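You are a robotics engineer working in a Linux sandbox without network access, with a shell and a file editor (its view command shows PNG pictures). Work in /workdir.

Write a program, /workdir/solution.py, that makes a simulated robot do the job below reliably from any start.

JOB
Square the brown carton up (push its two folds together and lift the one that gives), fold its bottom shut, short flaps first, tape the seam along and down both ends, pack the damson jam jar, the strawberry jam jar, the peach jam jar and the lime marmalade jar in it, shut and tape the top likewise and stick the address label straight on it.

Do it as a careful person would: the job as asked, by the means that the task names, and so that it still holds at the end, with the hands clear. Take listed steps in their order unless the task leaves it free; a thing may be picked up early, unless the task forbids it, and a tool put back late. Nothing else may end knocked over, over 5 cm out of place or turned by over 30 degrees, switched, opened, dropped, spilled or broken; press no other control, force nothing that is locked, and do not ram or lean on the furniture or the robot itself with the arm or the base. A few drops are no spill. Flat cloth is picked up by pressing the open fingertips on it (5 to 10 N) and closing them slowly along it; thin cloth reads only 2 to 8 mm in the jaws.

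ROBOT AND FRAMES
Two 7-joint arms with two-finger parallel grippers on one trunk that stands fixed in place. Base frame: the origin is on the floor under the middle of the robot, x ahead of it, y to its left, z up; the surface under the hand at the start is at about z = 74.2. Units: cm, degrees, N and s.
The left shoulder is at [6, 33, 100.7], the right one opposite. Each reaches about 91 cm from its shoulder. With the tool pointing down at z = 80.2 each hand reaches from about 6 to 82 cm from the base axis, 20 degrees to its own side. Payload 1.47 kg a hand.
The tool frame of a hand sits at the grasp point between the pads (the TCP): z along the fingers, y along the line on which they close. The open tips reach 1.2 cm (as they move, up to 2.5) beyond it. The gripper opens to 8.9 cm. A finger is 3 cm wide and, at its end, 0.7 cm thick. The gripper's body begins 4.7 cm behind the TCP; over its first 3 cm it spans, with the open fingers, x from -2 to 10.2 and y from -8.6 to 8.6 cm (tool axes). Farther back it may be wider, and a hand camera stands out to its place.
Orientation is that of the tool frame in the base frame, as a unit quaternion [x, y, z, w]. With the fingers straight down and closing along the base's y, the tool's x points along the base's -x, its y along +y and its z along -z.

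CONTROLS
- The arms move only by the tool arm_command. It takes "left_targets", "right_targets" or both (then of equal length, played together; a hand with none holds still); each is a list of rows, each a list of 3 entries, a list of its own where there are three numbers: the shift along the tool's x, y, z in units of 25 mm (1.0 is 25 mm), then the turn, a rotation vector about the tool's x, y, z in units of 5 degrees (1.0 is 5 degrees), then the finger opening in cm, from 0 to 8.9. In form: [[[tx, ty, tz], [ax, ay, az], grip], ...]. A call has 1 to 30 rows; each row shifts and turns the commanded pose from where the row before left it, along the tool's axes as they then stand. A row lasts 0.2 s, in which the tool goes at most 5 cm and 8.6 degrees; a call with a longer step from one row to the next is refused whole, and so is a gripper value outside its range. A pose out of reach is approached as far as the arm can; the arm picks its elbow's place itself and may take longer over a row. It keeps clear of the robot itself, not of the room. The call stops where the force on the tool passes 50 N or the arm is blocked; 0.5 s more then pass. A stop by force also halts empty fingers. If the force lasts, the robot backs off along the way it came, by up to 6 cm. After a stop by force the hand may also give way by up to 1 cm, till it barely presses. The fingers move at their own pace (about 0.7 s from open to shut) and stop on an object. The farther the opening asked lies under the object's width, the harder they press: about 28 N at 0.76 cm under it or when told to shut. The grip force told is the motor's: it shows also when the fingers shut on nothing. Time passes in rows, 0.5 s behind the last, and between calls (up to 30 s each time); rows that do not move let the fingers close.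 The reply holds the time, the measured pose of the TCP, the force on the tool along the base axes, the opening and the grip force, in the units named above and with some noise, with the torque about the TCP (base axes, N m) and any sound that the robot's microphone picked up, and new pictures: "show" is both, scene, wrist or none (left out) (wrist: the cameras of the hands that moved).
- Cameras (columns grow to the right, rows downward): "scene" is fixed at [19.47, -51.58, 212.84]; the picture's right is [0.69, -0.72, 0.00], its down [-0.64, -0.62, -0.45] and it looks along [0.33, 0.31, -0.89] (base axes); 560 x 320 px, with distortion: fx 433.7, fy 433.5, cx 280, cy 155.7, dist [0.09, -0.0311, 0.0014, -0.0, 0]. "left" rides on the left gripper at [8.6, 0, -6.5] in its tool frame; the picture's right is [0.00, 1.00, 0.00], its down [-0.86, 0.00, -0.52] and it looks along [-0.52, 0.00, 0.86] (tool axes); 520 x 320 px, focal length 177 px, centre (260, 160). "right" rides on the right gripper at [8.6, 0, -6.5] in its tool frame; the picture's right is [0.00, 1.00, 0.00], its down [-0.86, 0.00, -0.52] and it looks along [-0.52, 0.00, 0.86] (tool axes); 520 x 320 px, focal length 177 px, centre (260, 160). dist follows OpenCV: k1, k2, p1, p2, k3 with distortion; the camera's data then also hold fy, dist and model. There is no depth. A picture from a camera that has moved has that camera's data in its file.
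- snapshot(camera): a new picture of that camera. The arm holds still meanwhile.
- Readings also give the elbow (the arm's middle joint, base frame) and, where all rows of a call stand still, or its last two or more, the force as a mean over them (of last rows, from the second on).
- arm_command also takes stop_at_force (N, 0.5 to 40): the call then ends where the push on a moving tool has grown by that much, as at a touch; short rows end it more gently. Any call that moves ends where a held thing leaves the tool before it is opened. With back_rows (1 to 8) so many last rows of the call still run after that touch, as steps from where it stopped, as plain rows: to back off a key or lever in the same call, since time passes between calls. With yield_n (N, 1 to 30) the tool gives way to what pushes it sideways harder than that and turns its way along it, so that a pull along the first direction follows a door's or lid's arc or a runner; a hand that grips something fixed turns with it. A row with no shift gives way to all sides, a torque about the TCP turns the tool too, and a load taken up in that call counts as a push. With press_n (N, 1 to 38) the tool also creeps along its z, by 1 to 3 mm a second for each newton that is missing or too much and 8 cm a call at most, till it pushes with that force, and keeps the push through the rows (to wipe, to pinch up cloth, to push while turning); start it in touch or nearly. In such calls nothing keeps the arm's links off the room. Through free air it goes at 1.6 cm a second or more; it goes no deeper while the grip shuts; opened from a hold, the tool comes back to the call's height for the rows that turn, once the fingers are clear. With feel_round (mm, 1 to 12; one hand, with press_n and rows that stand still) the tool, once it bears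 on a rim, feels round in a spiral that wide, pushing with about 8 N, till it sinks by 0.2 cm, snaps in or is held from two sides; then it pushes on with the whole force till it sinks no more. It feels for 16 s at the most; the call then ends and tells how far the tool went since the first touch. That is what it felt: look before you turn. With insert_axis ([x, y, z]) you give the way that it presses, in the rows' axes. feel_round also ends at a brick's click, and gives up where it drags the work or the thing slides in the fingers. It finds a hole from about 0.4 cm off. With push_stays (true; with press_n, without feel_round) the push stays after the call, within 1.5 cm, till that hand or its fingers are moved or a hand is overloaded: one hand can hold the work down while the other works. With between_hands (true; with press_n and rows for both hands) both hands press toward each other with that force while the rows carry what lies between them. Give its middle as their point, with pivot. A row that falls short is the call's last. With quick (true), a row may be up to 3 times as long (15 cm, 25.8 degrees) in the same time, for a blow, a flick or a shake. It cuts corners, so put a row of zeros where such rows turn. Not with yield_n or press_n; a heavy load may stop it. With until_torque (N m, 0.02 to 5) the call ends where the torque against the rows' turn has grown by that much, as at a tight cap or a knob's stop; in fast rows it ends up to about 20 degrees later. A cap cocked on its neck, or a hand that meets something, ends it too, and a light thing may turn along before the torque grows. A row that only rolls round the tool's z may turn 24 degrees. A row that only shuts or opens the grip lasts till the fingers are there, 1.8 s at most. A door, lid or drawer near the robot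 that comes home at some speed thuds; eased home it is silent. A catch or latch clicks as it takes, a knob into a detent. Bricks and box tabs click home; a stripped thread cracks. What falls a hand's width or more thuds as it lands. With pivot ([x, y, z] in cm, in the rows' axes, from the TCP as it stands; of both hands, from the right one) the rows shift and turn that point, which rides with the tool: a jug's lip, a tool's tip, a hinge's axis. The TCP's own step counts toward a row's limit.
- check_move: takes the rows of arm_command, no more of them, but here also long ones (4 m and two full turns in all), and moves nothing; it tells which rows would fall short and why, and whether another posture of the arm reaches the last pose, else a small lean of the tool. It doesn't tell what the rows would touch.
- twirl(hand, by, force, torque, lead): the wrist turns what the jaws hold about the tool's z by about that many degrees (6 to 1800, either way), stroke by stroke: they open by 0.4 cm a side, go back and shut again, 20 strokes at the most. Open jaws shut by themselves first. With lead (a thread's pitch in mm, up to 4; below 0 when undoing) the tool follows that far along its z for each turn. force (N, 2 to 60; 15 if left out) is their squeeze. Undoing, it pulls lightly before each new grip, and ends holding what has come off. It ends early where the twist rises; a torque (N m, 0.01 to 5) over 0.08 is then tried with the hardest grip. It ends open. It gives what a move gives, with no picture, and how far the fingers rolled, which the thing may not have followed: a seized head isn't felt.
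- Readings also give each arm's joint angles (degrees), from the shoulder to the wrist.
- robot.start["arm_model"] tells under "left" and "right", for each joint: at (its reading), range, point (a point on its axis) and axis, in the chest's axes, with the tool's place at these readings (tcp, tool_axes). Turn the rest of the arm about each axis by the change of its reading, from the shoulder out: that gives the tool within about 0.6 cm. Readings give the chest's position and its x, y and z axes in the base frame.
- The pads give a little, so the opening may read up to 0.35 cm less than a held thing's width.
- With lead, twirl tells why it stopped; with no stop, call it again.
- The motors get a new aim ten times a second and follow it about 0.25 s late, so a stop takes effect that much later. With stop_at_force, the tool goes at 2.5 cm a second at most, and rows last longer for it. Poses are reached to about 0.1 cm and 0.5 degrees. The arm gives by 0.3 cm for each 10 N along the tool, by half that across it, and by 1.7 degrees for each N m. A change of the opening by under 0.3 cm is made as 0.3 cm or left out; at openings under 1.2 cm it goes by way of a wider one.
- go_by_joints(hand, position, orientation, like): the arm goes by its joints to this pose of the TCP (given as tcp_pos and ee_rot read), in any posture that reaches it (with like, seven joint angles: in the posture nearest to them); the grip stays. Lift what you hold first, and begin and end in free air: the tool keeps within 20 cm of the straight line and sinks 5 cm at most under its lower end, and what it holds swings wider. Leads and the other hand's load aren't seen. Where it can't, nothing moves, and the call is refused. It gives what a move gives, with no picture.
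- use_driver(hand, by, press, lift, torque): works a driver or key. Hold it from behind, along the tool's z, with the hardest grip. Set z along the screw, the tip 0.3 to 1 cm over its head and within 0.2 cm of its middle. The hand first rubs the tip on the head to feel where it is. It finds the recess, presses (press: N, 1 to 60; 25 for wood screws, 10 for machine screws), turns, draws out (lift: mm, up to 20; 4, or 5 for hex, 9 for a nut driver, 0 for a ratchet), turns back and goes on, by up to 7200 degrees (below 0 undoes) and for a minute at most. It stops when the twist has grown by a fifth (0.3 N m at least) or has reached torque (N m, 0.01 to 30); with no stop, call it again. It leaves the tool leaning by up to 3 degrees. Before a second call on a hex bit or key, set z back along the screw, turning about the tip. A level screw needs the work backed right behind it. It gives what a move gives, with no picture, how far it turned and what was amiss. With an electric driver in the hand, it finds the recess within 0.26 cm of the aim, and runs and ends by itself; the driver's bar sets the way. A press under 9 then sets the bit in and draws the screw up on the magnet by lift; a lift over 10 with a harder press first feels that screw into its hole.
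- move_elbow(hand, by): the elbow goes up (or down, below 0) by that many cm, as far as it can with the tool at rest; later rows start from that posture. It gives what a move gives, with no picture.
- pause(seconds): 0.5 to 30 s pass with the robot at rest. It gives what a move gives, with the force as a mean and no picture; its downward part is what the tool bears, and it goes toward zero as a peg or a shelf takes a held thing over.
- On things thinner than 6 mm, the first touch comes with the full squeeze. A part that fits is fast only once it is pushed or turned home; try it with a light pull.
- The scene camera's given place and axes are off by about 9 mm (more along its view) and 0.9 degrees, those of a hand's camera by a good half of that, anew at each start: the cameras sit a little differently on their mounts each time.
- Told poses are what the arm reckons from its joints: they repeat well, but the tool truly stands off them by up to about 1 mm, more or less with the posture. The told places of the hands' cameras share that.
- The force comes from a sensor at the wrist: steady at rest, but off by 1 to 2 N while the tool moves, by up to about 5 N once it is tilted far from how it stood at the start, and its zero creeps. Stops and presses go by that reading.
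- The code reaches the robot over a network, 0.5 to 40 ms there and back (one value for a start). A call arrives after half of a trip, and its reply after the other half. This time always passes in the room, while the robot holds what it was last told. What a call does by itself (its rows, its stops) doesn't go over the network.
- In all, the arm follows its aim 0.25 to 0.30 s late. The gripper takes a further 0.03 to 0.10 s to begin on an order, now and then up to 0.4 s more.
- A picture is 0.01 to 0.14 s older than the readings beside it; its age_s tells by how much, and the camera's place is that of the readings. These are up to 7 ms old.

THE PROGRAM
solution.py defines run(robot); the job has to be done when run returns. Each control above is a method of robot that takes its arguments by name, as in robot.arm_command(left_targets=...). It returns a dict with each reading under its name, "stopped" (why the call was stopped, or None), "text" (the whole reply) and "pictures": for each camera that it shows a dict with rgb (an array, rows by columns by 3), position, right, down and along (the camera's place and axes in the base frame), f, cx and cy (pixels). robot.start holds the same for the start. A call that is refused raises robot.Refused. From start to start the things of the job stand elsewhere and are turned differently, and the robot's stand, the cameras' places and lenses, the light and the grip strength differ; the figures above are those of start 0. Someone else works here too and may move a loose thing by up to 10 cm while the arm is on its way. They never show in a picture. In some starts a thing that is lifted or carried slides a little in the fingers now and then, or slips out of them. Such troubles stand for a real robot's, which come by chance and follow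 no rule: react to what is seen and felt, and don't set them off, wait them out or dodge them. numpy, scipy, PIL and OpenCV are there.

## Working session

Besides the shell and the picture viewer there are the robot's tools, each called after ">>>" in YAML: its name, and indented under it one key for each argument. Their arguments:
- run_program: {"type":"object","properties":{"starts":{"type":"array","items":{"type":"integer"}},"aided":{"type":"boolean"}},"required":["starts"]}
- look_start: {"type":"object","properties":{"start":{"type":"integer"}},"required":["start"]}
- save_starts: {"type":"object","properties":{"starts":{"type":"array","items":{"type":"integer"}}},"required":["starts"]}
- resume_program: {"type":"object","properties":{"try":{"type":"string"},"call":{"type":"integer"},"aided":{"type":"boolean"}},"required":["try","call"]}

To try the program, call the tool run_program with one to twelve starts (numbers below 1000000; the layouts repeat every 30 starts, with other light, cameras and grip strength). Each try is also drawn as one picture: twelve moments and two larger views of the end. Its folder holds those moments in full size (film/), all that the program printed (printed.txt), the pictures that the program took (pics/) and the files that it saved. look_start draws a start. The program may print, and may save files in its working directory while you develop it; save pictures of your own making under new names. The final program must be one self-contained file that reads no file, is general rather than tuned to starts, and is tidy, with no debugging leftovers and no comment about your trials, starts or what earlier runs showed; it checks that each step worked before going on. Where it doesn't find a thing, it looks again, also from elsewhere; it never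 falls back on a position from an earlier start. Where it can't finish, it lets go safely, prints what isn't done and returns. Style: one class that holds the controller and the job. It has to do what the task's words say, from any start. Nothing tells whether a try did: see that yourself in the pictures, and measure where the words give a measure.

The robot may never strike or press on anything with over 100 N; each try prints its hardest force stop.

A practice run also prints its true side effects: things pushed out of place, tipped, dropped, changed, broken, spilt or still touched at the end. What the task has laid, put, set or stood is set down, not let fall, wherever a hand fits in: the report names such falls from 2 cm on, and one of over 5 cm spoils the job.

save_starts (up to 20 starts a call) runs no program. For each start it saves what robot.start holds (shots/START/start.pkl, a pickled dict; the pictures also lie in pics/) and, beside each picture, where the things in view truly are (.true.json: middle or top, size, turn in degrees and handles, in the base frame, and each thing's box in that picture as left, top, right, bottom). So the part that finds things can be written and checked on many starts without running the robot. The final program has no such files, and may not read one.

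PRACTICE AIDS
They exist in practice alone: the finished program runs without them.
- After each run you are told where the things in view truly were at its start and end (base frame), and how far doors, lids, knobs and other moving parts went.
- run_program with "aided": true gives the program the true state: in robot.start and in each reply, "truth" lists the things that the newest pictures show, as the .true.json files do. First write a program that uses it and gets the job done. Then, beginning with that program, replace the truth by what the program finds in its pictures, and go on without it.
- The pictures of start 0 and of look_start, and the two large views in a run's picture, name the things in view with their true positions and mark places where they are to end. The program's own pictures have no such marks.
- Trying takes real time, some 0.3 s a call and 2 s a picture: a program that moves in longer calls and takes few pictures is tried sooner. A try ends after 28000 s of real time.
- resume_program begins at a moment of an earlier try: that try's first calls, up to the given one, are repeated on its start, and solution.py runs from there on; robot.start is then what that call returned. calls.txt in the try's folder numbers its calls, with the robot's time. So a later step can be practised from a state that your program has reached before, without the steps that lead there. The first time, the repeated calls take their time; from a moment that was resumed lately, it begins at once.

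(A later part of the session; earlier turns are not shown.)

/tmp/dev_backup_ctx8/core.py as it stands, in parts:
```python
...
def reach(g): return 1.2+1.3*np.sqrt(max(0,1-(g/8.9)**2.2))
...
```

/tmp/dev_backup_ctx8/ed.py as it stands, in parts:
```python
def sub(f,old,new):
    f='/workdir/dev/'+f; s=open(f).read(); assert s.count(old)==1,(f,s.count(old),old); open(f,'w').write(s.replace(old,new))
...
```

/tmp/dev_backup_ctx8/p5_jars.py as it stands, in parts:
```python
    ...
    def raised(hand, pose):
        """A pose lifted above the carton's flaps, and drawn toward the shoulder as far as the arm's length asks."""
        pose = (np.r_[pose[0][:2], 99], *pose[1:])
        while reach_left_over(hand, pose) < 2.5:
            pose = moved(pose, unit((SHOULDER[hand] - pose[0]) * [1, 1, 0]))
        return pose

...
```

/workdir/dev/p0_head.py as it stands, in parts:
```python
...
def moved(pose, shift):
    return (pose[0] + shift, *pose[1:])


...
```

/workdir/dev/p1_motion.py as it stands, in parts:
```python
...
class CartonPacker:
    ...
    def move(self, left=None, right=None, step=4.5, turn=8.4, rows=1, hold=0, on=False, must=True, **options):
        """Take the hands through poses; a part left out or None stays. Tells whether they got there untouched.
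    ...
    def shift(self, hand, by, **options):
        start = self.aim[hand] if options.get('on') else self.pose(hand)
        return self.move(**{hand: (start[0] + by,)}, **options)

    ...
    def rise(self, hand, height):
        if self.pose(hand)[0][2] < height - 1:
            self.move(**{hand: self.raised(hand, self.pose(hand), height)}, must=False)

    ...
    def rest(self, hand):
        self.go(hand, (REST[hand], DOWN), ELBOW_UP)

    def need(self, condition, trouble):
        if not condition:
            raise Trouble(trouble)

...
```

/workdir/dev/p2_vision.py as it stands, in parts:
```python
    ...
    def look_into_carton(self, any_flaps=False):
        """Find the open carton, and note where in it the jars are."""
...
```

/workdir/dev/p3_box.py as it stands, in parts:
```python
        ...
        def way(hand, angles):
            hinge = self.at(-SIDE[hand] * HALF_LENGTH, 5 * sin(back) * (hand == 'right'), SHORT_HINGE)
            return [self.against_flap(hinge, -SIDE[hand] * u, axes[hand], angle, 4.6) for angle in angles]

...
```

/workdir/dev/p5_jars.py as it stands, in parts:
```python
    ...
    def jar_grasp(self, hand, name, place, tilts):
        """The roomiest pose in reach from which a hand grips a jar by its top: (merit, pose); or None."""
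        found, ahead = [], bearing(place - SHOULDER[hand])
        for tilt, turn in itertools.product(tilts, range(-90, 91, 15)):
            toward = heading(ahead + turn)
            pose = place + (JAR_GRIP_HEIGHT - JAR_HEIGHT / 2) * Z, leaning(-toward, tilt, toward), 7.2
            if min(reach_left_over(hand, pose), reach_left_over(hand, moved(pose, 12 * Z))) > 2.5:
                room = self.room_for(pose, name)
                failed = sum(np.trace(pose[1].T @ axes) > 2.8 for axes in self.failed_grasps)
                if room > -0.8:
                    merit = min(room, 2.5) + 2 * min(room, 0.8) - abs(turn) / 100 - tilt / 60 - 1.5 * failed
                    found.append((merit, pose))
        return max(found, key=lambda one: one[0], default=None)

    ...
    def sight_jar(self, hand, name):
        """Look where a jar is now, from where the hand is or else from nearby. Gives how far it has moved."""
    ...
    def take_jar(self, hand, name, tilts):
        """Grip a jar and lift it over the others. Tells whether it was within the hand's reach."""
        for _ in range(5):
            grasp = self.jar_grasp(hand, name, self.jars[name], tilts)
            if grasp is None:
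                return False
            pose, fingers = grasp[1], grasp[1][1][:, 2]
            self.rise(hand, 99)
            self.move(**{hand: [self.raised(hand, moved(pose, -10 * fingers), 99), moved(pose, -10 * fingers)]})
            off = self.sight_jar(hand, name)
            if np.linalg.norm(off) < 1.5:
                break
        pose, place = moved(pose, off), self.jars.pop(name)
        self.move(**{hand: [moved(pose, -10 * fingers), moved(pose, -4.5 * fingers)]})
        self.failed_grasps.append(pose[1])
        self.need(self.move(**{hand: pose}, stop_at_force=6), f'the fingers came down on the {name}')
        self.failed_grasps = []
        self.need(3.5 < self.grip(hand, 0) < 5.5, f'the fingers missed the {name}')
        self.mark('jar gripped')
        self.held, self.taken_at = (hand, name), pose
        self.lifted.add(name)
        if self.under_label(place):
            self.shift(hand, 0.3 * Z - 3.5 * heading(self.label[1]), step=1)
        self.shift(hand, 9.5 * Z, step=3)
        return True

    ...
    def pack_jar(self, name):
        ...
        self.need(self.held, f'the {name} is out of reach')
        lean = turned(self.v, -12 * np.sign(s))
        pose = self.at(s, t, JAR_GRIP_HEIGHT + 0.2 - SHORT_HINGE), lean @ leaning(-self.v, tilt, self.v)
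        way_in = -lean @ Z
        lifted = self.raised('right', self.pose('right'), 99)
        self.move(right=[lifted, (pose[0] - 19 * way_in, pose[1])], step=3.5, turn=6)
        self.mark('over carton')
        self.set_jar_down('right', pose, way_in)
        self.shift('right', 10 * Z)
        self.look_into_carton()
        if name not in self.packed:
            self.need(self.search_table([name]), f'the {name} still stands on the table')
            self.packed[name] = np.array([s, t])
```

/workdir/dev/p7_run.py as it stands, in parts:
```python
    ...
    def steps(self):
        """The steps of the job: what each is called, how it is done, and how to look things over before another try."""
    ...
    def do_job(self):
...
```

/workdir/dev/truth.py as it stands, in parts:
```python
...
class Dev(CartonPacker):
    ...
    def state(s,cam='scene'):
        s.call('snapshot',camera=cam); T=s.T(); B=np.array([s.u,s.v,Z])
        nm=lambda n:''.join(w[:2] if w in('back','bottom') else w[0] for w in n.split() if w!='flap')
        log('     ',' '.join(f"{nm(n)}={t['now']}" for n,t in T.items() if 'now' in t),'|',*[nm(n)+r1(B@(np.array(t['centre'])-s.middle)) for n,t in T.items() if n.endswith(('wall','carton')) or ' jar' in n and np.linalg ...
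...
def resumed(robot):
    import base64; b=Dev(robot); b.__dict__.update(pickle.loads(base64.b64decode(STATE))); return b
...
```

```bash
cd /workdir && cat > /tmp/e.py <<'E'
exec(open('/workdir/dev/ed.py').read())
f='p5_jars.py'
sub(f,"""            self.rise(hand, 99)
            self.move(**{hand: [self.raised(hand, moved(pose, -10 * fingers), 99), moved(pose, -10 * fingers)]})
            off = self.sight_jar(hand, name)
            if np.linalg.norm(off) < 1.5:
                break
        pose, place = moved(pose, off), self.jars.pop(name)
        self.move(**{hand: [moved(pose, -10 * fingers), moved(pose, -4.5 * fingers)]})
        self.failed_grasps.append(pose[1])
        self.need(self.move(**{hand: pose}, stop_at_force=6), f'the fingers came down on the {name}')
        self.failed_grasps = []
""","""            self.tried_grasps.append(pose[1])
            if hand == 'right' and pose[0][1] + 30 > self.pose('left')[0][1]:
                self.shift('left', (pose[0][1] + 31 - self.pose('left')[0][1]) * Y)
            self.rise(hand, 99)
            self.move(**{hand: [self.raised(hand, moved(pose, -10 * fingers), 99), moved(pose, -10 * fingers)]})
            off = self.sight_jar(hand, name)
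            if np.linalg.norm(off) < 1.5:
                break
            self.tried_grasps.pop()
        pose, place = moved(pose, off), self.jars.pop(name)
        self.move(**{hand: [moved(pose, -10 * fingers), moved(pose, -4.5 * fingers)]})
        self.need(self.move(**{hand: pose}, stop_at_force=6), f'the fingers came down on the {name}')
        self.tried_grasps = []
""")
sub(f,"for axes in self.failed_grasps)","for axes in self.tried_grasps)")
sub('p0_head.py',"self.failed_grasps","self.tried_grasps")
sub(f,'''"""Grip a jar and lift it over the others. Tells whether it was within the hand's reach."""''',
'''"""Grip a jar and lift it over the others; the left hand makes way. Tells whether the jar was within reach."""''')
sub(f,"""        self.shift('right', 10 * Z)
        self.look_into_carton()
""","""        self.shift('right', 10 * Z)
        self.rest('left')
        self.look_into_carton()
""")
E
python3 /tmp/e.py; grep -n "failed_grasps" dev/p*.py dev/truth.py; cat > dev/x2.py <<'E'
def run(robot):
    b=resumed(robot); b.peek=('jar down',); b.tried_grasps=[]
    Dev.steps=lambda s: CartonPacker.steps(s)[7:11]
    b.do_job(); b.state()
E
dev/r.sh 088_start244 319 dev/x2.py
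```

```text
dev/p1_motion.py:26:        self.jars, self.lifted, self.packed, self.failed_grasps, self.sounds = {}, set(), {}, [], ''Traceback (most recent call last):
  File "/tmp/e.py", line 28, in <module>
    sub('p0_head.py',"self.failed_grasps","self.tried_grasps")
    ~~~^^^^^^^^^^^^^^^^^^^^^^^^^^^^^^^^^^^^^^^^^^^^^^^^^^^^^^^
  File "<string>", line 2, in sub
AssertionError: ('/workdir/dev/p0_head.py', 0, 'self.failed_grasps')
```

>>> resume_program:
  try: "088_start244"
  call: 319
  aided: true

```text
start 244: the program ran to its end; ended at 779 s after 98 calls; force stops 0; side effects: none; picture: runs/089_start244/film.png
truly, at the start (base frame, cm): brown carton middle [65.1, -14.0, 74.4], turned -75.0 degrees; damson jam jar middle [53.7, 23.4, 77.1], turned 154.0 degrees; brown carton inside top [61.3, -15.1, 81.5], turned -75.0 degrees; strawberry jam jar middle [52.5, 13.9, 77.1], turned -89.0 degrees; peach jam jar middle [61.1, 10.5, 77.1], turned 37.0 degrees; lime marmalade jar middle [66.8, 24.0, 77.1], turned 21.0 degrees; address label middle [71.0, 13.0, 81.5], turned -90.0 degrees; brown carton left bottom flap middle [56.8, -13.1, 75.0], turned to 0.0 degrees (shut 90.0, open 0.0); brown carton front bottom flap middle [57.2, -16.1, 74.4], turned to 0.0 degrees (shut 90.0, open 0.0); brown carton back bottom flap middle [60.9, -29.6, 75.3], turned to 0.0 degrees (shut 90.0, open 0.0); brown carton left wall middle [64.3, -11.1, 75.0], turned to 2.0 degrees (shut 90.0, open 0.0); brown carton back wall middle [68.7, -27.5, 75.3], turned to 178.0 degrees (shut 90.0, open 0.0); label feeder middle [73.6, 13.0, 77.7], turned -90.0 degrees; brown carton left top flap middle [71.8, -9.1, 75.0], turned to 0.0 degrees (shut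 90.0, open 0.0)
truly, at the end (base frame, cm): brown carton middle [65.3, -12.4, 78.9], turned -40.0 degrees; damson jam jar middle [59.2, -12.9, 78.0], turned -138.0 degrees; brown carton inside top [60.8, -17.9, 75.0], turned -40.0 degrees; strawberry jam jar middle [66.0, -18.5, 78.0], turned -67.0 degrees; peach jam jar middle [55.3, -17.0, 78.0], turned -11.0 degrees; lime marmalade jar middle [62.8, -23.4, 78.0], turned 42.0 degrees; address label middle [71.0, 13.0, 81.5], turned -90.0 degrees; brown carton back top flap middle [55.2, -25.2, 86.5], turned to -33.5 degrees (shut 90.0, open 0.0); brown carton left top flap middle [53.0, -11.5, 86.7], turned to -1.4 degrees (shut 90.0, open 0.0); brown carton right top flap middle [68.8, -24.5, 86.7], turned to -1.5 degrees (shut 90.0, open 0.0); brown carton back wall middle [56.4, -23.6, 78.9], turned to 91.4 degrees (shut 90.0, open 0.0); brown carton front top flap middle [66.4, -11.1, 86.7], turned to -27.4 degrees (shut 90.0, open 0.0); brown carton left wall middle [53.0, -11.5, 78.9], turned to 88.6 degrees (shut 90.0, open 0.0); brown carton right wall middle [68.7, -24.5, 78.9], turned to 88.6 degrees (shut 90.0, open 0.0); brown carton back bottom flap middle [58.7, -20.9, 74.4], turned to 89.9 degrees (shut 90.0, open 0.0); red tape gun middle [63.8, -51.1, 76.9], turned 6.0 degrees
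truly, parts that move: brown carton left bottom flap turns from 90 (shut) to 0 (open) degrees: 0 at the start, 0 to 103.1 on the way, 89.6 at the end; brown carton front bottom flap turns from 90 (shut) to 0 (open) degrees: 0 at the start, -0.1 to 90.3 on the way, 90 at the end; brown carton back bottom flap turns from 90 (shut) to 0 (open) degrees: 0 at the start, -0.1 to 90.3 on the way, 89.9 at the end; brown carton left wall turns from 90 (shut) to 0 (open) degrees: 2 at the start, 2 to 135 on the way, 88.6 at the end; brown carton back wall turns from 90 (shut) to 0 (open) degrees: 178 at the start, 45 to 178 on the way, 91.4 at the end; brown carton left top flap turns from 90 (shut) to 0 (open) degrees: 0 at the start, -3 to 0 on the way, -1.4 at the end; brown carton front top flap turns from 90 (shut) to 0 (open) degrees: 0 at the start, -63 to 0.9 on the way, -27.4 at the end; brown carton back top flap turns from 90 (shut) to 0 (open) degrees: 0 at the start, -60.5 to 2.1 on the way, -33.5 at the end
```

```bash
cd /workdir && cat > /tmp/e.py <<'E'
exec(open('/workdir/dev/ed.py').read())
f='p5_jars.py'
sub('p1_motion.py',"self.failed_grasps","self.tried_grasps")
sub(f,'''"""Grip a jar and lift it over the others. Tells whether it was within the hand's reach."""''',
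'''"""Grip a jar and lift it over the others; the left hand makes way. Tells whether the jar was within reach."""''')
sub(f,"""        self.shift('right', 10 * Z)
        self.look_into_carton()
""","""        self.shift('right', 10 * Z)
        self.rest('left')
        self.look_into_carton()
""")
E
python3 /tmp/e.py; dev/b.sh dev/x1.py
```

```text
(no output)
```

>>> run_program:
  starts: [253,257,258,259,261,262,263,264,265,266,267]
  aided: true

```text
start 253: the program ran to its end; ended at 1092 s after 599 calls; force stops 0; side effects: none; picture: runs/090_start253/film.png
truly, at the start (base frame, cm): brown carton middle [69.7, -18.8, 74.4], turned -103.0 degrees; damson jam jar middle [61.7, 13.0, 77.1], turned 1.0 degrees; brown carton inside top [65.8, -18.0, 81.5], turned -103.0 degrees; strawberry jam jar middle [60.1, 1.7, 77.1], turned -1.0 degrees; peach jam jar middle [82.0, 19.8, 77.1], turned -85.0 degrees; lime marmalade jar middle [69.1, 6.0, 77.1], turned -88.0 degrees; address label middle [79.7, 7.4, 81.5], turned -88.0 degrees; brown carton back bottom flap middle [58.7, -30.7, 75.3], turned to 0.0 degrees (shut 90.0, open 0.0); brown carton front bottom flap middle [61.7, -17.0, 74.4], turned to 0.0 degrees (shut 90.0, open 0.0); brown carton back wall middle [66.6, -32.5, 75.3], turned to 178.0 degrees (shut 90.0, open 0.0); brown carton left bottom flap middle [62.8, -14.2, 75.0], turned to 0.0 degrees (shut 90.0, open 0.0); brown carton left wall middle [70.3, -15.9, 75.0], turned to 2.0 degrees (shut 90.0, open 0.0); brown carton back top flap middle [74.5, -34.3, 75.3], turned to 0.0 degrees (shut 90.0, open 0.0); brown carton front top flap middle [77.6, -20.6, 74.4], turned to 0.0 degrees (shut 90.0, open 0.0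); brown carton left top flap middle [77.9, -17.6, 75.0], turned to 0.0 degrees (shut 90.0, open 0.0); label feeder middle [82.3, 7.5, 77.7], turned -88.0 degrees
truly, at the end (base frame, cm): brown carton middle [68.3, -16.0, 78.9], turned -43.0 degrees; address label middle [63.3, -21.0, 83.7], turned -132.0 degrees; brown carton back top flap middle [61.1, -24.1, 83.5], turned to 90.0 degrees (shut 90.0, open 0.0); brown carton back wall middle [58.7, -26.7, 78.9], turned to 90.8 degrees (shut 90.0, open 0.0); brown carton left top flap middle [58.6, -16.8, 83.1], turned to 89.7 degrees (shut 90.0, open 0.0); brown carton right top flap middle [68.3, -25.9, 83.1], turned to 89.7 degrees (shut 90.0, open 0.0); brown carton front top flap middle [65.9, -18.7, 83.5], turned to 90.1 degrees (shut 90.0, open 0.0); brown carton left wall middle [56.0, -14.5, 78.9], turned to 89.2 degrees (shut 90.0, open 0.0)
truly, parts that move: brown carton back bottom flap turns from 90 (shut) to 0 (open) degrees: 0 at the start, 0 to 90.3 on the way, 90 at the end; brown carton front bottom flap turns from 90 (shut) to 0 (open) degrees: 0 at the start, 0 to 90.3 on the way, 90 at the end; brown carton back wall turns from 90 (shut) to 0 (open) degrees: 178 at the start, 45 to 178 on the way, 90.8 at the end; brown carton left bottom flap turns from 90 (shut) to 0 (open) degrees: 0 at the start, 0 to 100 on the way, 89.7 at the end; brown carton left wall turns from 90 (shut) to 0 (open) degrees: 2 at the start, 2 to 135 on the way, 89.2 at the end; brown carton back top flap turns from 90 (shut) to 0 (open) degrees: 0 at the start, -61.2 to 90.3 on the way, 90 at the end; brown carton front top flap turns from 90 (shut) to 0 (open) degrees: 0 at the start, -62.9 to 90.3 on the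 way, 90.1 at the end; brown carton left top flap turns from 90 (shut) to 0 (open) degrees: 0 at the start, -2.6 to 90 on the way, 89.7 at the end

start 257: the program ran to its end; ended at 739 s after 422 calls; force stops 0; side effects: none; picture: runs/090_start257/film.png
truly, at the start (base frame, cm): brown carton middle [60.6, -22.0, 74.4], turned -108.0 degrees; damson jam jar middle [58.0, 3.3, 77.1], turned 87.0 degrees; brown carton inside top [56.9, -20.8, 81.5], turned -108.0 degrees; strawberry jam jar middle [48.9, 4.5, 77.1], turned 135.0 degrees; peach jam jar middle [53.7, 14.0, 77.1], turned 19.0 degrees; lime marmalade jar middle [68.8, 16.2, 77.1], turned 177.0 degrees; address label middle [71.0, 3.0, 81.5], turned -90.0 degrees; brown carton left bottom flap middle [54.2, -16.8, 75.0], turned to 0.0 degrees (shut 90.0, open 0.0); brown carton front bottom flap middle [52.9, -19.5, 74.4], turned to 0.0 degrees (shut 90.0, open 0.0); brown carton back bottom flap middle [48.6, -32.8, 75.3], turned to 0.0 degrees (shut 90.0, open 0.0); brown carton left wall middle [61.6, -19.2, 75.0], turned to 2.0 degrees (shut 90.0, open 0.0); brown carton back wall middle [56.3, -35.3, 75.3], turned to 178.0 degrees (shut 90.0, open 0.0); brown carton left top flap middle [68.9, -21.6, 75.0], turned to 0.0 degrees (shut 90.0, open 0.0); brown carton front top flap middle [68.4, -24.5, 74.4], turned to 0.0 degrees (shut 90.0, open 0.0); brown carton back top flap middle [64.0, -37.8, 75.3], turned to 0.0 degrees (shut 90.0, open 0.0); label feeder middle [73.6, 3.0, 77.7], turned -90.0 degrees
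truly, at the end (base frame, cm): brown carton middle [67.0, -15.7, 78.9], turned -42.0 degrees; damson jam jar middle [60.7, -16.2, 78.0], turned 116.0 degrees; brown carton inside top [62.2, -21.0, 75.0], turned -42.0 degrees; strawberry jam jar middle [67.7, -22.1, 78.0], turned 145.0 degrees; peach jam jar middle [64.2, -26.5, 78.0], turned 21.0 degrees; lime marmalade jar middle [77.0, 16.1, 77.1], turned 180.0 degrees; address label middle [71.0, 3.0, 81.5], turned -90.0 degrees; brown carton back top flap middle [56.2, -28.0, 86.5], turned to -33.5 degrees (shut 90.0, open 0.0); brown carton left top flap middle [54.7, -14.3, 86.7], turned to -0.8 degrees (shut 90.0, open 0.0); brown carton right top flap middle [69.9, -27.9, 86.7], turned to -1.4 degrees (shut 90.0, open 0.0); brown carton back wall middle [57.6, -26.5, 78.9], turned to 90.9 degrees (shut 90.0, open 0.0); brown carton front top flap middle [68.1, -14.5, 86.7], turned to -27.2 degrees (shut 90.0, open 0.0); brown carton left wall middle [54.7, -14.3, 78.9], turned to 89.1 degrees (shut 90.0, open 0.0); brown carton right wall middle [69.9, -27.9, 78.9], turned to 89.1 degrees (shut 90.0, open 0.0); brown carton back bottom flap middle [59.9, -23.8, 74.4], turned to 89.9 degrees (shut 90.0, open 0.0)
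truly, parts that move: brown carton left bottom flap turns from 90 (shut) to 0 (open) degrees: 0 at the start, 0 to 99.5 on the way, 89.7 at the end; brown carton front bottom flap turns from 90 (shut) to 0 (open) degrees: 0 at the start, -0.1 to 90.3 on the way, 90 at the end; brown carton back bottom flap turns from 90 (shut) to 0 (open) degrees: 0 at the start, 0 to 90.3 on the way, 89.9 at the end; brown carton left wall turns from 90 (shut) to 0 (open) degrees: 2 at the start, 2 to 135 on the way, 89.1 at the end; brown carton back wall turns from 90 (shut) to 0 (open) degrees: 178 at the start, 45 to 178 on the way, 90.9 at the end; brown carton left top flap turns from 90 (shut) to 0 (open) degrees: 0 at the start, -0.8 to 0 on the way, -0.8 at the end; brown carton front top flap turns from 90 (shut) to 0 (open) degrees: 0 at the start, -62.6 to 9.8 on the way, -27.2 at the end; brown carton back top flap turns from 90 (shut) to 0 (open) degrees: 0 at the start, -60.6 to 1.6 on the way, -33.5 at the end
Stopped because the lime marmalade jar is out of reach. Not done: packing the lime marmalade jar, shutting and taping its top, sticking the label on.

start 258: the program ran to its end; ended at 1097 s after 592 calls; force stops 0; side effects: none; picture: runs/090_start258/film.png
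truly, at the start (base frame, cm): brown carton middle [66.7, -25.8, 74.4], turned -105.0 degrees; damson jam jar middle [52.7, 1.9, 77.1], turned -3.0 degrees; brown carton inside top [62.9, -24.8, 81.5], turned -105.0 degrees; strawberry jam jar middle [60.8, -6.2, 77.1], turned 46.0 degrees; peach jam jar middle [53.0, -6.3, 77.1], turned 178.0 degrees; lime marmalade jar middle [59.8, 11.0, 77.1], turned 147.0 degrees; address label middle [71.2, 3.8, 81.5], turned -86.0 degrees; label feeder middle [73.8, 4.0, 77.7], turned -86.0 degrees; brown carton back bottom flap middle [55.1, -37.2, 75.3], turned to 0.0 degrees (shut 90.0, open 0.0); brown carton right bottom flap middle [54.7, -40.2, 74.6], turned to -0.0 degrees (shut 90.0, open 0.0); brown carton front bottom flap middle [58.9, -23.7, 74.4], turned to 0.0 degrees (shut 90.0, open 0.0); brown carton left bottom flap middle [60.0, -20.9, 75.0], turned to 0.0 degrees (shut 90.0, open 0.0); brown carton back wall middle [63.0, -39.3, 75.3], turned to 178.0 degrees (shut 90.0, open 0.0); brown carton right wall middle [62.1, -42.2, 74.6], turned to 2.0 degrees (shut 90.0, open 0.0); brown carton left wall middle [67.5, -22.9, 75.0], turned to 2.0 degrees (shut 90.0, open 0.0)
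truly, at the end (base frame, cm): brown carton middle [65.8, -20.6, 78.9], turned -46.0 degrees; address label middle [60.3, -25.7, 83.7], turned -136.0 degrees; brown carton back top flap middle [58.2, -28.3, 83.5], turned to 90.0 degrees (shut 90.0, open 0.0); brown carton left top flap middle [56.2, -20.8, 83.1], turned to 89.7 degrees (shut 90.0, open 0.0); brown carton back wall middle [55.6, -30.8, 78.9], turned to 91.6 degrees (shut 90.0, open 0.0); brown carton right top flap middle [65.2, -30.5, 83.1], turned to 89.7 degrees (shut 90.0, open 0.0); brown carton front top flap middle [63.2, -23.0, 83.5], turned to 90.0 degrees (shut 90.0, open 0.0); brown carton left wall middle [53.7, -18.3, 78.9], turned to 88.4 degrees (shut 90.0, open 0.0); brown carton right wall middle [67.7, -33.1, 78.9], turned to 88.4 degrees (shut 90.0, open 0.0)
truly, parts that move: brown carton back bottom flap turns from 90 (shut) to 0 (open) degrees: 0 at the start, 0 to 90.3 on the way, 90 at the end; brown carton right bottom flap turns from 90 (shut) to 0 (open) degrees: -0 at the start, -0 to 109.1 on the way, 89.7 at the end; brown carton front bottom flap turns from 90 (shut) to 0 (open) degrees: 0 at the start, 0 to 90.3 on the way, 90 at the end; brown carton left bottom flap turns from 90 (shut) to 0 (open) degrees: 0 at the start, 0 to 100.6 on the way, 89.7 at the end; brown carton back wall turns from 90 (shut) to 0 (open) degrees: 178 at the start, 45 to 178 on the way, 91.6 at the end; brown carton right wall turns from 90 (shut) to 0 (open) degrees: 2 at the start, 2 to 135 on the way, 88.4 at the end; brown carton left wall turns from 90 (shut) to 0 (open) degrees: 2 at the start, 2 to 135 on the way, 88.4 at the end; brown carton left top flap turns from 90 (shut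) to 0 (open) degrees: 0 at the start, -4.2 to 90 on the way, 89.7 at the end

start 259: the program ran to its end; ended at 1138 s after 617 calls; force stops 0; side effects: none; picture: runs/090_start259/film.png
truly, at the start (base frame, cm): damson jam jar middle [65.0, 21.2, 77.1], turned 55.0 degrees; brown carton inside top [62.8, -12.0, 81.5], turned -89.0 degrees; strawberry jam jar middle [65.4, 10.8, 77.1], turned 173.0 degrees; peach jam jar middle [74.9, 24.1, 77.1], turned 25.0 degrees; lime marmalade jar middle [74.5, 10.0, 77.1], turned 81.0 degrees; address label middle [86.0, 13.0, 81.5], turned -90.0 degrees; brown carton front bottom flap middle [58.6, -12.0, 74.4], turned to 0.0 degrees (shut 90.0, open 0.0); brown carton left bottom flap middle [58.9, -9.0, 75.0], turned to 0.0 degrees (shut 90.0, open 0.0); brown carton back bottom flap middle [58.8, -26.0, 75.3], turned to 0.0 degrees (shut 90.0, open 0.0); brown carton left wall middle [66.7, -8.9, 75.0], turned to 2.0 degrees (shut 90.0, open 0.0); brown carton back wall middle [66.9, -25.9, 75.3], turned to 178.0 degrees (shut 90.0, open 0.0); brown carton left top flap middle [74.4, -8.8, 75.0], turned to 0.0 degrees (shut 90.0, open 0.0); brown carton front top flap middle [74.9, -11.8, 74.4], turned to 0.0 degrees (shut 90.0, open 0.0); brown carton back top flap middle [75.0, -25.8, 75.3], turned to 0.0 degrees (shut 90.0, open 0.0)
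truly, at the end (base frame, cm): brown carton middle [72.3, -13.6, 78.9], turned -41.0 degrees; address label middle [67.3, -18.8, 83.7], turned -132.0 degrees; brown carton back top flap middle [65.1, -21.7, 83.5], turned to 90.0 degrees (shut 90.0, open 0.0); brown carton back wall middle [62.7, -24.4, 78.9], turned to 89.7 degrees (shut 90.0, open 0.0); brown carton left top flap middle [62.5, -14.6, 83.1], turned to 89.7 degrees (shut 90.0, open 0.0); brown carton right top flap middle [72.5, -23.3, 83.1], turned to 89.7 degrees (shut 90.0, open 0.0); brown carton front top flap middle [69.9, -16.3, 83.5], turned to 90.0 degrees (shut 90.0, open 0.0); brown carton left wall middle [59.9, -12.3, 78.9], turned to 90.3 degrees (shut 90.0, open 0.0)
truly, parts that move: brown carton front bottom flap turns from 90 (shut) to 0 (open) degrees: 0 at the start, -1.2 to 90.3 on the way, 90 at the end; brown carton left bottom flap turns from 90 (shut) to 0 (open) degrees: 0 at the start, 0 to 99.8 on the way, 89.7 at the end; brown carton back bottom flap turns from 90 (shut) to 0 (open) degrees: 0 at the start, -1.5 to 90.3 on the way, 90 at the end; brown carton left wall turns from 90 (shut) to 0 (open) degrees: 2 at the start, 2 to 135 on the way, 90.3 at the end; brown carton back wall turns from 90 (shut) to 0 (open) degrees: 178 at the start, 45 to 178 on the way, 89.7 at the end; brown carton left top flap turns from 90 (shut) to 0 (open) degrees: 0 at the start, -2.4 to 90 on the way, 89.7 at the end; brown carton front top flap turns from 90 (shut) to 0 (open) degrees: 0 at the start, -62.8 to 90.3 on the way, 90 at the end; brown carton back top flap turns from 90 (shut) to 0 (open) degrees: 0 at the start, -60.2 to 90.3 on the way, 90 at the end

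start 261: the program ran to its end; ended at 1099 s after 600 calls; force stops 0; side effects: none; picture: runs/090_start261/film.png
truly, at the start (base frame, cm): damson jam jar middle [60.5, 24.8, 77.1], turned 36.0 degrees; brown carton inside top [57.0, -9.6, 81.5], turned -96.0 degrees; strawberry jam jar middle [53.1, 12.2, 77.1], turned -3.0 degrees; peach jam jar middle [73.3, 24.4, 77.1], turned -159.0 degrees; lime marmalade jar middle [60.8, 7.7, 77.1], turned -64.0 degrees; address label middle [74.9, 11.9, 81.5], turned -92.0 degrees; brown carton back bottom flap middle [51.3, -23.1, 75.3], turned to 0.0 degrees (shut 90.0, open 0.0); brown carton front bottom flap middle [52.8, -9.1, 74.4], turned to 0.0 degrees (shut 90.0, open 0.0); brown carton left bottom flap middle [53.5, -6.2, 75.0], turned to 0.0 degrees (shut 90.0, open 0.0); brown carton back wall middle [59.4, -23.9, 75.3], turned to 178.0 degrees (shut 90.0, open 0.0); brown carton left wall middle [61.2, -7.0, 75.0], turned to 2.0 degrees (shut 90.0, open 0.0); brown carton back top flap middle [67.5, -24.8, 75.3], turned to 0.0 degrees (shut 90.0, open 0.0); brown carton left top flap middle [68.9, -7.8, 75.0], turned to 0.0 degrees (shut 90.0, open 0.0); brown carton front top flap middle [69.0, -10.9, 74.4], turned to 0.0 degrees (shut 90.0, open 0.0)
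truly, at the end (base frame, cm): brown carton middle [64.7, -12.0, 78.9], turned -39.0 degrees; address label middle [59.8, -17.9, 83.7], turned -129.0 degrees; brown carton back top flap middle [58.0, -20.5, 83.5], turned to 90.0 degrees (shut 90.0, open 0.0); brown carton back wall middle [55.7, -23.3, 78.9], turned to 90.9 degrees (shut 90.0, open 0.0); brown carton right top flap middle [65.3, -21.9, 83.1], turned to 89.7 degrees (shut 90.0, open 0.0); brown carton left top flap middle [55.1, -13.4, 83.1], turned to 89.7 degrees (shut 90.0, open 0.0); brown carton front top flap middle [62.4, -14.8, 83.5], turned to 90.0 degrees (shut 90.0, open 0.0); brown carton right wall middle [68.1, -24.1, 78.9], turned to 89.1 degrees (shut 90.0, open 0.0); brown carton left wall middle [52.3, -11.2, 78.9], turned to 89.1 degrees (shut 90.0, open 0.0)
truly, parts that move: brown carton back bottom flap turns from 90 (shut) to 0 (open) degrees: 0 at the start, -0.5 to 90.4 on the way, 90 at the end; brown carton front bottom flap turns from 90 (shut) to 0 (open) degrees: 0 at the start, 0 to 90.3 on the way, 90 at the end; brown carton left bottom flap turns from 90 (shut) to 0 (open) degrees: 0 at the start, 0 to 100.6 on the way, 89.7 at the end; brown carton back wall turns from 90 (shut) to 0 (open) degrees: 178 at the start, 45 to 178 on the way, 90.9 at the end; brown carton left wall turns from 90 (shut) to 0 (open) degrees: 2 at the start, 2 to 135 on the way, 89.1 at the end; brown carton back top flap turns from 90 (shut) to 0 (open) degrees: 0 at the start, -60.5 to 90.3 on the way, 90 at the end; brown carton left top flap turns from 90 (shut) to 0 (open) degrees: 0 at the start, -3.2 to 90 on the way, 89.7 at the end; brown carton front top flap turns from 90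 (shut) to 0 (open) degrees: 0 at the start, -62.8 to 90.3 on the way, 90 at the end

start 262: the program ran to its end; ended at 1319 s after 853 calls; force stops 0; side effects: none; picture: runs/090_start262/film.png
truly, at the start (base frame, cm): damson jam jar middle [60.3, 21.1, 77.1], turned 140.0 degrees; brown carton inside top [67.1, -17.1, 81.5], turned -107.0 degrees; strawberry jam jar middle [60.4, 8.1, 77.1], turned -168.0 degrees; peach jam jar middle [70.6, 21.1, 77.1], turned -137.0 degrees; lime marmalade jar middle [68.1, 4.4, 77.1], turned 112.0 degrees; address label middle [81.0, 8.0, 81.5], turned -90.0 degrees; brown carton back bottom flap middle [59.1, -29.3, 75.3], turned to 0.0 degrees (shut 90.0, open 0.0); brown carton right bottom flap middle [58.6, -32.2, 74.6], turned to -0.0 degrees (shut 90.0, open 0.0); brown carton front bottom flap middle [63.1, -15.9, 74.4], turned to 0.0 degrees (shut 90.0, open 0.0); brown carton left bottom flap middle [64.4, -13.1, 75.0], turned to 0.0 degrees (shut 90.0, open 0.0); brown carton back wall middle [66.8, -31.6, 75.3], turned to 178.0 degrees (shut 90.0, open 0.0); brown carton right wall middle [66.0, -34.5, 74.6], turned to 2.0 degrees (shut 90.0, open 0.0); brown carton left wall middle [71.8, -15.3, 75.0], turned to 2.0 degrees (shut 90.0, open 0.0)
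truly, at the end (base frame, cm): brown carton middle [58.7, -25.8, 85.8], turned -39.0 degrees; damson jam jar middle [60.3, 21.1, 77.1], turned 140.0 degrees; brown carton inside top [63.2, -20.2, 89.8], turned -39.0 degrees; strawberry jam jar middle [60.4, 8.1, 77.1], turned -168.0 degrees; peach jam jar middle [70.6, 21.1, 77.1], turned -137.0 degrees; lime marmalade jar middle [68.1, 4.4, 77.1], turned 112.0 degrees; address label middle [81.0, 8.0, 81.5], turned -90.0 degrees; brown carton front bottom flap middle [60.5, -23.6, 92.6], turned to 52.0 degrees (shut 90.0, open 0.0); brown carton left bottom flap middle [58.1, -16.1, 90.2], turned to 86.9 degrees (shut 90.0, open 0.0); brown carton right bottom flap middle [68.4, -24.4, 90.2], turned to 86.9 degrees (shut 90.0, open 0.0); brown carton back bottom flap middle [66.0, -16.8, 92.6], turned to 52.1 degrees (shut 90.0, open 0.0); brown carton left wall middle [55.3, -13.8, 85.8], turned to 89.9 degrees (shut 90.0, open 0.0); brown carton right wall middle [71.2, -26.6, 85.8], turned to 89.9 degrees (shut 90.0, open 0.0); brown carton front top flap middle [58.8, -25.8, 77.7], turned to 0.7 degrees (shut 90.0, open 0.0); brown carton back wall middle [67.8, -14.7, 85.8], turned to 90.1 degrees (shut 90.0, open 0.0); brown carton left top flap middle [55.3, -13.8, 78.1], turned to -0.0 degrees (shut 90.0, open 0.0)
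truly, parts that move: brown carton back bottom flap turns from 90 (shut) to 0 (open) degrees: 0 at the start, 0 to 90.3 on the way, 52.1 at the end; brown carton right bottom flap turns from 90 (shut) to 0 (open) degrees: -0 at the start, -0 to 107 on the way, 86.9 at the end; brown carton front bottom flap turns from 90 (shut) to 0 (open) degrees: 0 at the start, -0.3 to 90.3 on the way, 52 at the end; brown carton left bottom flap turns from 90 (shut) to 0 (open) degrees: 0 at the start, 0 to 100.9 on the way, 86.9 at the end; brown carton back wall turns from 90 (shut) to 0 (open) degrees: 178 at the start, 45.2 to 178 on the way, 90.1 at the end; brown carton right wall turns from 90 (shut) to 0 (open) degrees: 2 at the start, 2 to 134.8 on the way, 89.9 at the end; brown carton left wall turns from 90 (shut) to 0 (open) degrees: 2 at the start, 2 to 134.8 on the way, 89.9 at the end; brown carton left top flap turns from 90 (shut) to 0 (open) degrees: 0 at the start, 0 to 0 on the way, -0 at the end
Stopped because the tape gun hangs askew in the fingers. Not done: shutting and taping its bottom, turning it over, opening it wide, packing the damson jam jar, packing the strawberry jam jar, packing the peach jam jar, packing the lime marmalade jar, shutting and taping its top, sticking the label on.

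start 263: the program ran to its end; ended at 1097 s after 590 calls; force stops 0; side effects: none; picture: runs/090_start263/film.png
truly, at the start (base frame, cm): brown carton middle [59.8, -12.6, 74.4], turned -109.0 degrees; damson jam jar middle [52.1, 20.0, 77.1], turned 113.0 degrees; brown carton inside top [56.1, -11.3, 81.5], turned -109.0 degrees; strawberry jam jar middle [60.2, 9.1, 77.1], turned -101.0 degrees; peach jam jar middle [50.4, 8.8, 77.1], turned -55.0 degrees; lime marmalade jar middle [63.7, 23.5, 77.1], turned 173.0 degrees; address label middle [71.0, 13.0, 81.5], turned -90.0 degrees; brown carton back bottom flap middle [47.5, -23.2, 75.3], turned to 0.0 degrees (shut 90.0, open 0.0); brown carton front bottom flap middle [52.1, -9.9, 74.4], turned to 0.0 degrees (shut 90.0, open 0.0); brown carton back wall middle [55.2, -25.8, 75.3], turned to 178.0 degrees (shut 90.0, open 0.0); brown carton left bottom flap middle [53.5, -7.2, 75.0], turned to 0.0 degrees (shut 90.0, open 0.0); brown carton left wall middle [60.8, -9.7, 75.0], turned to 2.0 degrees (shut 90.0, open 0.0); label feeder middle [73.6, 13.0, 77.7], turned -90.0 degrees; brown carton back top flap middle [62.9, -28.5, 75.3], turned to 0.0 degrees (shut 90.0, open 0.0); brown carton front top flap middle [67.5, -15.2, 74.4], turned to 0.0 degrees (shut 90.0, open 0.0); brown carton left top flap middle [68.1, -12.3, 75.0], turned to 0.0 degrees (shut 90.0, open 0.0)
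truly, at the end (base frame, cm): brown carton middle [64.0, -10.7, 78.9], turned -38.0 degrees; address label middle [59.5, -16.5, 83.7], turned -127.0 degrees; brown carton back top flap middle [57.6, -19.4, 83.5], turned to 90.0 degrees (shut 90.0, open 0.0); brown carton back wall middle [55.4, -22.2, 78.9], turned to 91.5 degrees (shut 90.0, open 0.0); brown carton right top flap middle [64.9, -20.6, 83.1], turned to 89.7 degrees (shut 90.0, open 0.0); brown carton left top flap middle [54.6, -12.3, 83.1], turned to 89.7 degrees (shut 90.0, open 0.0); brown carton front top flap middle [61.8, -13.5, 83.5], turned to 90.0 degrees (shut 90.0, open 0.0); brown carton left wall middle [51.7, -10.2, 78.9], turned to 88.5 degrees (shut 90.0, open 0.0); red tape gun middle [62.4, -51.3, 76.9], turned -5.0 degrees
truly, parts that move: brown carton back bottom flap turns from 90 (shut) to 0 (open) degrees: 0 at the start, -1.2 to 90.3 on the way, 90 at the end; brown carton front bottom flap turns from 90 (shut) to 0 (open) degrees: 0 at the start, 0 to 90.3 on the way, 90 at the end; brown carton back wall turns from 90 (shut) to 0 (open) degrees: 178 at the start, 45.1 to 178 on the way, 91.5 at the end; brown carton left bottom flap turns from 90 (shut) to 0 (open) degrees: 0 at the start, 0 to 102.6 on the way, 89.7 at the end; brown carton left wall turns from 90 (shut) to 0 (open) degrees: 2 at the start, 2 to 134.9 on the way, 88.5 at the end; brown carton back top flap turns from 90 (shut) to 0 (open) degrees: 0 at the start, -60.8 to 90.3 on the way, 90 at the end; brown carton front top flap turns from 90 (shut) to 0 (open) degrees: 0 at the start, -62.4 to 90.3 on the way, 90 at the end; brown carton left top flap turns from 90 (shut) to 0 (open) degrees: 0 at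 the start, -2.5 to 90 on the way, 89.7 at the end

start 264: the program ran to its end; ended at 1168 s after 642 calls; force stops 0; side effects: none; picture: runs/090_start264/film.png
truly, at the start (base frame, cm): brown carton middle [62.3, -6.5, 74.4], turned -84.0 degrees; damson jam jar middle [54.4, 28.8, 77.1], turned -106.0 degrees; brown carton inside top [58.3, -6.9, 81.5], turned -84.0 degrees; strawberry jam jar middle [51.2, 10.3, 77.2], turned -150.0 degrees; peach jam jar middle [64.7, 31.6, 77.1], turned -54.0 degrees; lime marmalade jar middle [64.0, 13.5, 77.1], turned -90.0 degrees; address label middle [76.0, 18.0, 81.5], turned -90.0 degrees; brown carton back bottom flap middle [55.5, -21.2, 75.3], turned to 0.0 degrees (shut 90.0, open 0.0); brown carton front bottom flap middle [54.2, -7.3, 74.4], turned to 0.0 degrees (shut 90.0, open 0.0); brown carton left bottom flap middle [54.3, -4.2, 75.0], turned to 0.0 degrees (shut 90.0, open 0.0); brown carton back wall middle [63.6, -20.4, 75.3], turned to 178.0 degrees (shut 90.0, open 0.0); brown carton left wall middle [62.0, -3.5, 75.0], turned to 2.0 degrees (shut 90.0, open 0.0); label feeder middle [78.6, 18.0, 77.7], turned -90.0 degrees; brown carton back top flap middle [71.7, -19.6, 75.3], turned to 0.0 degrees (shut 90.0, open 0.0); brown carton left top flap middle [69.7, -2.7, 75.0], turned to 0.0 degrees (shut 90.0, open 0.0); brown carton front top flap middle [70.4, -5.7, 74.4], turned to 0.0 degrees (shut 90.0, open 0.0)
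truly, at the end (base frame, cm): brown carton middle [65.0, -11.0, 78.9], turned -37.0 degrees; address label middle [60.4, -16.6, 83.7], turned -127.0 degrees; brown carton back top flap middle [58.5, -19.7, 83.5], turned to 90.0 degrees (shut 90.0, open 0.0); brown carton back wall middle [56.4, -22.6, 78.9], turned to 90.2 degrees (shut 90.0, open 0.0); brown carton left top flap middle [55.4, -12.8, 83.1], turned to 89.7 degrees (shut 90.0, open 0.0); brown carton right top flap middle [66.0, -20.8, 83.1], turned to 89.7 degrees (shut 90.0, open 0.0); brown carton front top flap middle [62.8, -13.9, 83.5], turned to 90.0 degrees (shut 90.0, open 0.0); brown carton left wall middle [52.5, -10.7, 78.9], turned to 89.8 degrees (shut 90.0, open 0.0)
truly, parts that move: brown carton back bottom flap turns from 90 (shut) to 0 (open) degrees: 0 at the start, 0 to 90.3 on the way, 90 at the end; brown carton front bottom flap turns from 90 (shut) to 0 (open) degrees: 0 at the start, -0.3 to 90.3 on the way, 90 at the end; brown carton left bottom flap turns from 90 (shut) to 0 (open) degrees: 0 at the start, 0 to 105.5 on the way, 89.7 at the end; brown carton back wall turns from 90 (shut) to 0 (open) degrees: 178 at the start, 45.1 to 178 on the way, 90.2 at the end; brown carton left wall turns from 90 (shut) to 0 (open) degrees: 2 at the start, 2 to 134.9 on the way, 89.8 at the end; brown carton back top flap turns from 90 (shut) to 0 (open) degrees: 0 at the start, -60.4 to 90.3 on the way, 90 at the end; brown carton left top flap turns from 90 (shut) to 0 (open) degrees: 0 at the start, -1.5 to 90 on the way, 89.7 at the end; brown carton front top flap turns from 90 (shut) to 0 (open) degrees: 0 at the start, -62.8 to 90.3 on the way, 90 at the end

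start 265: the program ran to its end; ended at 1110 s after 613 calls; force stops 0; side effects: none; picture: runs/090_start265/film.png
truly, at the start (base frame, cm): damson jam jar middle [54.3, 12.7, 77.1], turned -138.0 degrees; brown carton inside top [60.0, -6.3, 81.5], turned -106.0 degrees; strawberry jam jar middle [66.8, 30.8, 77.1], turned -143.0 degrees; peach jam jar middle [55.2, 21.5, 77.1], turned -79.0 degrees; lime marmalade jar middle [63.9, 15.2, 77.1], turned -143.0 degrees; address label middle [75.0, 19.0, 81.5], turned -90.0 degrees; brown carton back bottom flap middle [52.2, -18.7, 75.3], turned to 0.0 degrees (shut 90.0, open 0.0); brown carton front bottom flap middle [56.0, -5.2, 74.4], turned to 0.0 degrees (shut 90.0, open 0.0); brown carton left bottom flap middle [57.2, -2.4, 75.0], turned to 0.0 degrees (shut 90.0, open 0.0); brown carton right bottom flap middle [51.8, -21.7, 74.6], turned to -0.0 degrees (shut 90.0, open 0.0); brown carton back wall middle [60.1, -20.9, 75.3], turned to 178.0 degrees (shut 90.0, open 0.0); brown carton left wall middle [64.6, -4.5, 75.0], turned to 2.0 degrees (shut 90.0, open 0.0); brown carton right wall middle [59.2, -23.8, 74.6], turned to 2.0 degrees (shut 90.0, open 0.0); brown carton left top flap middle [72.1, -6.6, 75.0], turned to 0.0 degrees (shut 90.0, open 0.0); brown carton back top flap middle [67.9, -23.0, 75.3], turned to 0.0 degrees (shut 90.0, open 0.0); brown carton front top flap middle [71.7, -9.6, 74.4], turned to 0.0 degrees (shut 90.0, open 0.0)
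truly, at the end (base frame, cm): brown carton middle [64.8, -11.3, 78.9], turned -38.0 degrees; address label middle [59.9, -17.0, 83.7], turned -128.0 degrees; brown carton back top flap middle [58.4, -19.9, 83.5], turned to 90.0 degrees (shut 90.0, open 0.0); brown carton back wall middle [56.2, -22.7, 78.9], turned to 91.3 degrees (shut 90.0, open 0.0); brown carton right top flap middle [65.6, -21.2, 83.1], turned to 89.7 degrees (shut 90.0, open 0.0); brown carton left top flap middle [55.3, -12.8, 83.1], turned to 89.7 degrees (shut 90.0, open 0.0); brown carton front top flap middle [62.6, -14.1, 83.5], turned to 90.0 degrees (shut 90.0, open 0.0); brown carton right wall middle [68.5, -23.3, 78.9], turned to 88.7 degrees (shut 90.0, open 0.0); brown carton left wall middle [52.5, -10.7, 78.9], turned to 88.7 degrees (shut 90.0, open 0.0)
truly, parts that move: brown carton back bottom flap turns from 90 (shut) to 0 (open) degrees: 0 at the start, -0.6 to 90.3 on the way, 90 at the end; brown carton front bottom flap turns from 90 (shut) to 0 (open) degrees: 0 at the start, 0 to 90.3 on the way, 90 at the end; brown carton left bottom flap turns from 90 (shut) to 0 (open) degrees: 0 at the start, 0 to 104.1 on the way, 89.7 at the end; brown carton right bottom flap turns from 90 (shut) to 0 (open) degrees: -0 at the start, -0 to 103.2 on the way, 89.7 at the end; brown carton back wall turns from 90 (shut) to 0 (open) degrees: 178 at the start, 45 to 178 on the way, 91.3 at the end; brown carton left wall turns from 90 (shut) to 0 (open) degrees: 2 at the start, 2 to 135 on the way, 88.7 at the end; brown carton right wall turns from 90 (shut) to 0 (open) degrees: 2 at the start, 2 to 135 on the way, 88.7 at the end; brown carton left top flap turns from 90 (shut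) to 0 (open) degrees: 0 at the start, -2.8 to 92.1 on the way, 89.7 at the end

start 266: the program ran to its end; ended at 1100 s after 584 calls; force stops 0; side effects: none; picture: runs/090_start266/film.png
truly, at the start (base frame, cm): damson jam jar middle [53.5, 23.1, 77.1], turned -109.0 degrees; brown carton inside top [61.0, -11.0, 81.5], turned -90.0 degrees; strawberry jam jar middle [66.5, 17.0, 77.1], turned 94.0 degrees; peach jam jar middle [69.4, 24.0, 77.1], turned -108.0 degrees; lime marmalade jar middle [55.0, 6.7, 77.1], turned -114.0 degrees; address label middle [76.0, 13.0, 81.5], turned -90.0 degrees; brown carton left bottom flap middle [57.3, -8.0, 75.0], turned to 0.0 degrees (shut 90.0, open 0.0); brown carton front bottom flap middle [56.9, -11.0, 74.4], turned to 0.0 degrees (shut 90.0, open 0.0); brown carton back bottom flap middle [56.9, -25.0, 75.3], turned to 0.0 degrees (shut 90.0, open 0.0); brown carton left wall middle [65.0, -8.0, 75.0], turned to 2.0 degrees (shut 90.0, open 0.0); brown carton back wall middle [65.0, -25.0, 75.3], turned to 178.0 degrees (shut 90.0, open 0.0); brown carton left top flap middle [72.7, -8.0, 75.0], turned to 0.0 degrees (shut 90.0, open 0.0); brown carton front top flap middle [73.1, -11.0, 74.4], turned to 0.0 degrees (shut 90.0, open 0.0); brown carton back top flap middle [73.1, -25.0, 75.3], turned to 0.0 degrees (shut 90.0, open 0.0)
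truly, at the end (base frame, cm): brown carton middle [64.6, -12.1, 78.9], turned -38.0 degrees; address label middle [60.2, -17.7, 83.7], turned -128.0 degrees; brown carton back top flap middle [58.3, -20.9, 83.5], turned to 90.0 degrees (shut 90.0, open 0.0); brown carton back wall middle [56.1, -23.7, 78.9], turned to 91.6 degrees (shut 90.0, open 0.0); brown carton left top flap middle [55.1, -13.8, 83.1], turned to 89.7 degrees (shut 90.0, open 0.0); brown carton front top flap middle [62.4, -15.0, 83.5], turned to 90.1 degrees (shut 90.0, open 0.0); brown carton left wall middle [52.3, -11.7, 78.9], turned to 88.4 degrees (shut 90.0, open 0.0)
truly, parts that move: brown carton left bottom flap turns from 90 (shut) to 0 (open) degrees: 0 at the start, 0 to 102.6 on the way, 89.7 at the end; brown carton front bottom flap turns from 90 (shut) to 0 (open) degrees: 0 at the start, -0.2 to 90.3 on the way, 90 at the end; brown carton back bottom flap turns from 90 (shut) to 0 (open) degrees: 0 at the start, 0 to 90.3 on the way, 90 at the end; brown carton left wall turns from 90 (shut) to 0 (open) degrees: 2 at the start, 2 to 135 on the way, 88.4 at the end; brown carton back wall turns from 90 (shut) to 0 (open) degrees: 178 at the start, 45 to 178 on the way, 91.6 at the end; brown carton left top flap turns from 90 (shut) to 0 (open) degrees: 0 at the start, -3.7 to 90 on the way, 89.7 at the end; brown carton front top flap turns from 90 (shut) to 0 (open) degrees: 0 at the start, -62.7 to 90.3 on the way, 90.1 at the end; brown carton back top flap turns from 90 (shut) to 0 (open) degrees: 0 at the start, -62 to 90.3 on the way, 90 at the end

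start 267: the program ran to its end; ended at 1165 s after 627 calls; force stops 0; side effects: none; picture: runs/090_start267/film.png
truly, at the start (base frame, cm): brown carton middle [64.3, -8.7, 74.4], turned -88.0 degrees; damson jam jar middle [66.8, 30.6, 77.1], turned 35.0 degrees; brown carton inside top [60.3, -8.9, 81.5], turned -88.0 degrees; strawberry jam jar middle [54.2, 24.4, 77.1], turned 105.0 degrees; peach jam jar middle [66.3, 16.6, 77.1], turned 141.0 degrees; lime marmalade jar middle [58.2, 16.0, 77.1], turned 169.0 degrees; address label middle [76.0, 18.0, 81.5], turned -90.0 degrees; brown carton left bottom flap middle [56.5, -6.0, 75.0], turned to 0.0 degrees (shut 90.0, open 0.0); brown carton front bottom flap middle [56.2, -9.0, 74.4], turned to 0.0 degrees (shut 90.0, open 0.0); brown carton back bottom flap middle [56.6, -23.0, 75.3], turned to 0.0 degrees (shut 90.0, open 0.0); brown carton left wall middle [64.2, -5.7, 75.0], turned to 2.0 degrees (shut 90.0, open 0.0); brown carton back wall middle [64.7, -22.7, 75.3], turned to 178.0 degrees (shut 90.0, open 0.0); brown carton left top flap middle [71.9, -5.5, 75.0], turned to 0.0 degrees (shut 90.0, open 0.0); brown carton front top flap middle [72.4, -8.5, 74.4], turned to 0.0 degrees (shut 90.0, open 0.0); brown carton back top flap middle [72.8, -22.5, 75.3], turned to 0.0 degrees (shut 90.0, open 0.0)
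truly, at the end (base frame, cm): brown carton middle [64.0, -10.2, 78.9], turned -34.0 degrees; address label middle [60.0, -16.0, 83.7], turned -123.0 degrees; brown carton back top flap middle [58.1, -19.2, 83.5], turned to 90.0 degrees (shut 90.0, open 0.0); brown carton back wall middle [56.1, -22.2, 78.9], turned to 90.9 degrees (shut 90.0, open 0.0); brown carton left top flap middle [54.6, -12.4, 83.1], turned to 89.7 degrees (shut 90.0, open 0.0); brown carton right top flap middle [65.5, -19.9, 83.1], turned to 89.7 degrees (shut 90.0, open 0.0); brown carton front top flap middle [62.0, -13.1, 83.5], turned to 90.1 degrees (shut 90.0, open 0.0); brown carton left wall middle [51.6, -10.5, 78.9], turned to 89.1 degrees (shut 90.0, open 0.0); brown carton right wall middle [68.5, -21.9, 78.9], turned to 89.1 degrees (shut 90.0, open 0.0)
truly, parts that move: brown carton left bottom flap turns from 90 (shut) to 0 (open) degrees: 0 at the start, 0 to 104.1 on the way, 89.7 at the end; brown carton front bottom flap turns from 90 (shut) to 0 (open) degrees: 0 at the start, -0.1 to 90.3 on the way, 90 at the end; brown carton back bottom flap turns from 90 (shut) to 0 (open) degrees: 0 at the start, 0 to 90.4 on the way, 90 at the end; brown carton left wall turns from 90 (shut) to 0 (open) degrees: 2 at the start, 2 to 135 on the way, 89.1 at the end; brown carton back wall turns from 90 (shut) to 0 (open) degrees: 178 at the start, 45 to 178 on the way, 90.9 at the end; brown carton left top flap turns from 90 (shut) to 0 (open) degrees: 0 at the start, -3.2 to 90 on the way, 89.7 at the end; brown carton front top flap turns from 90 (shut) to 0 (open) degrees: 0 at the start, -62.9 to 90.3 on the way, 90.1 at the end; brown carton back top flap turns from 90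 (shut) to 0 (open) degrees: 0 at the start, -61.4 to 90.3 on the way, 90 at the end
```

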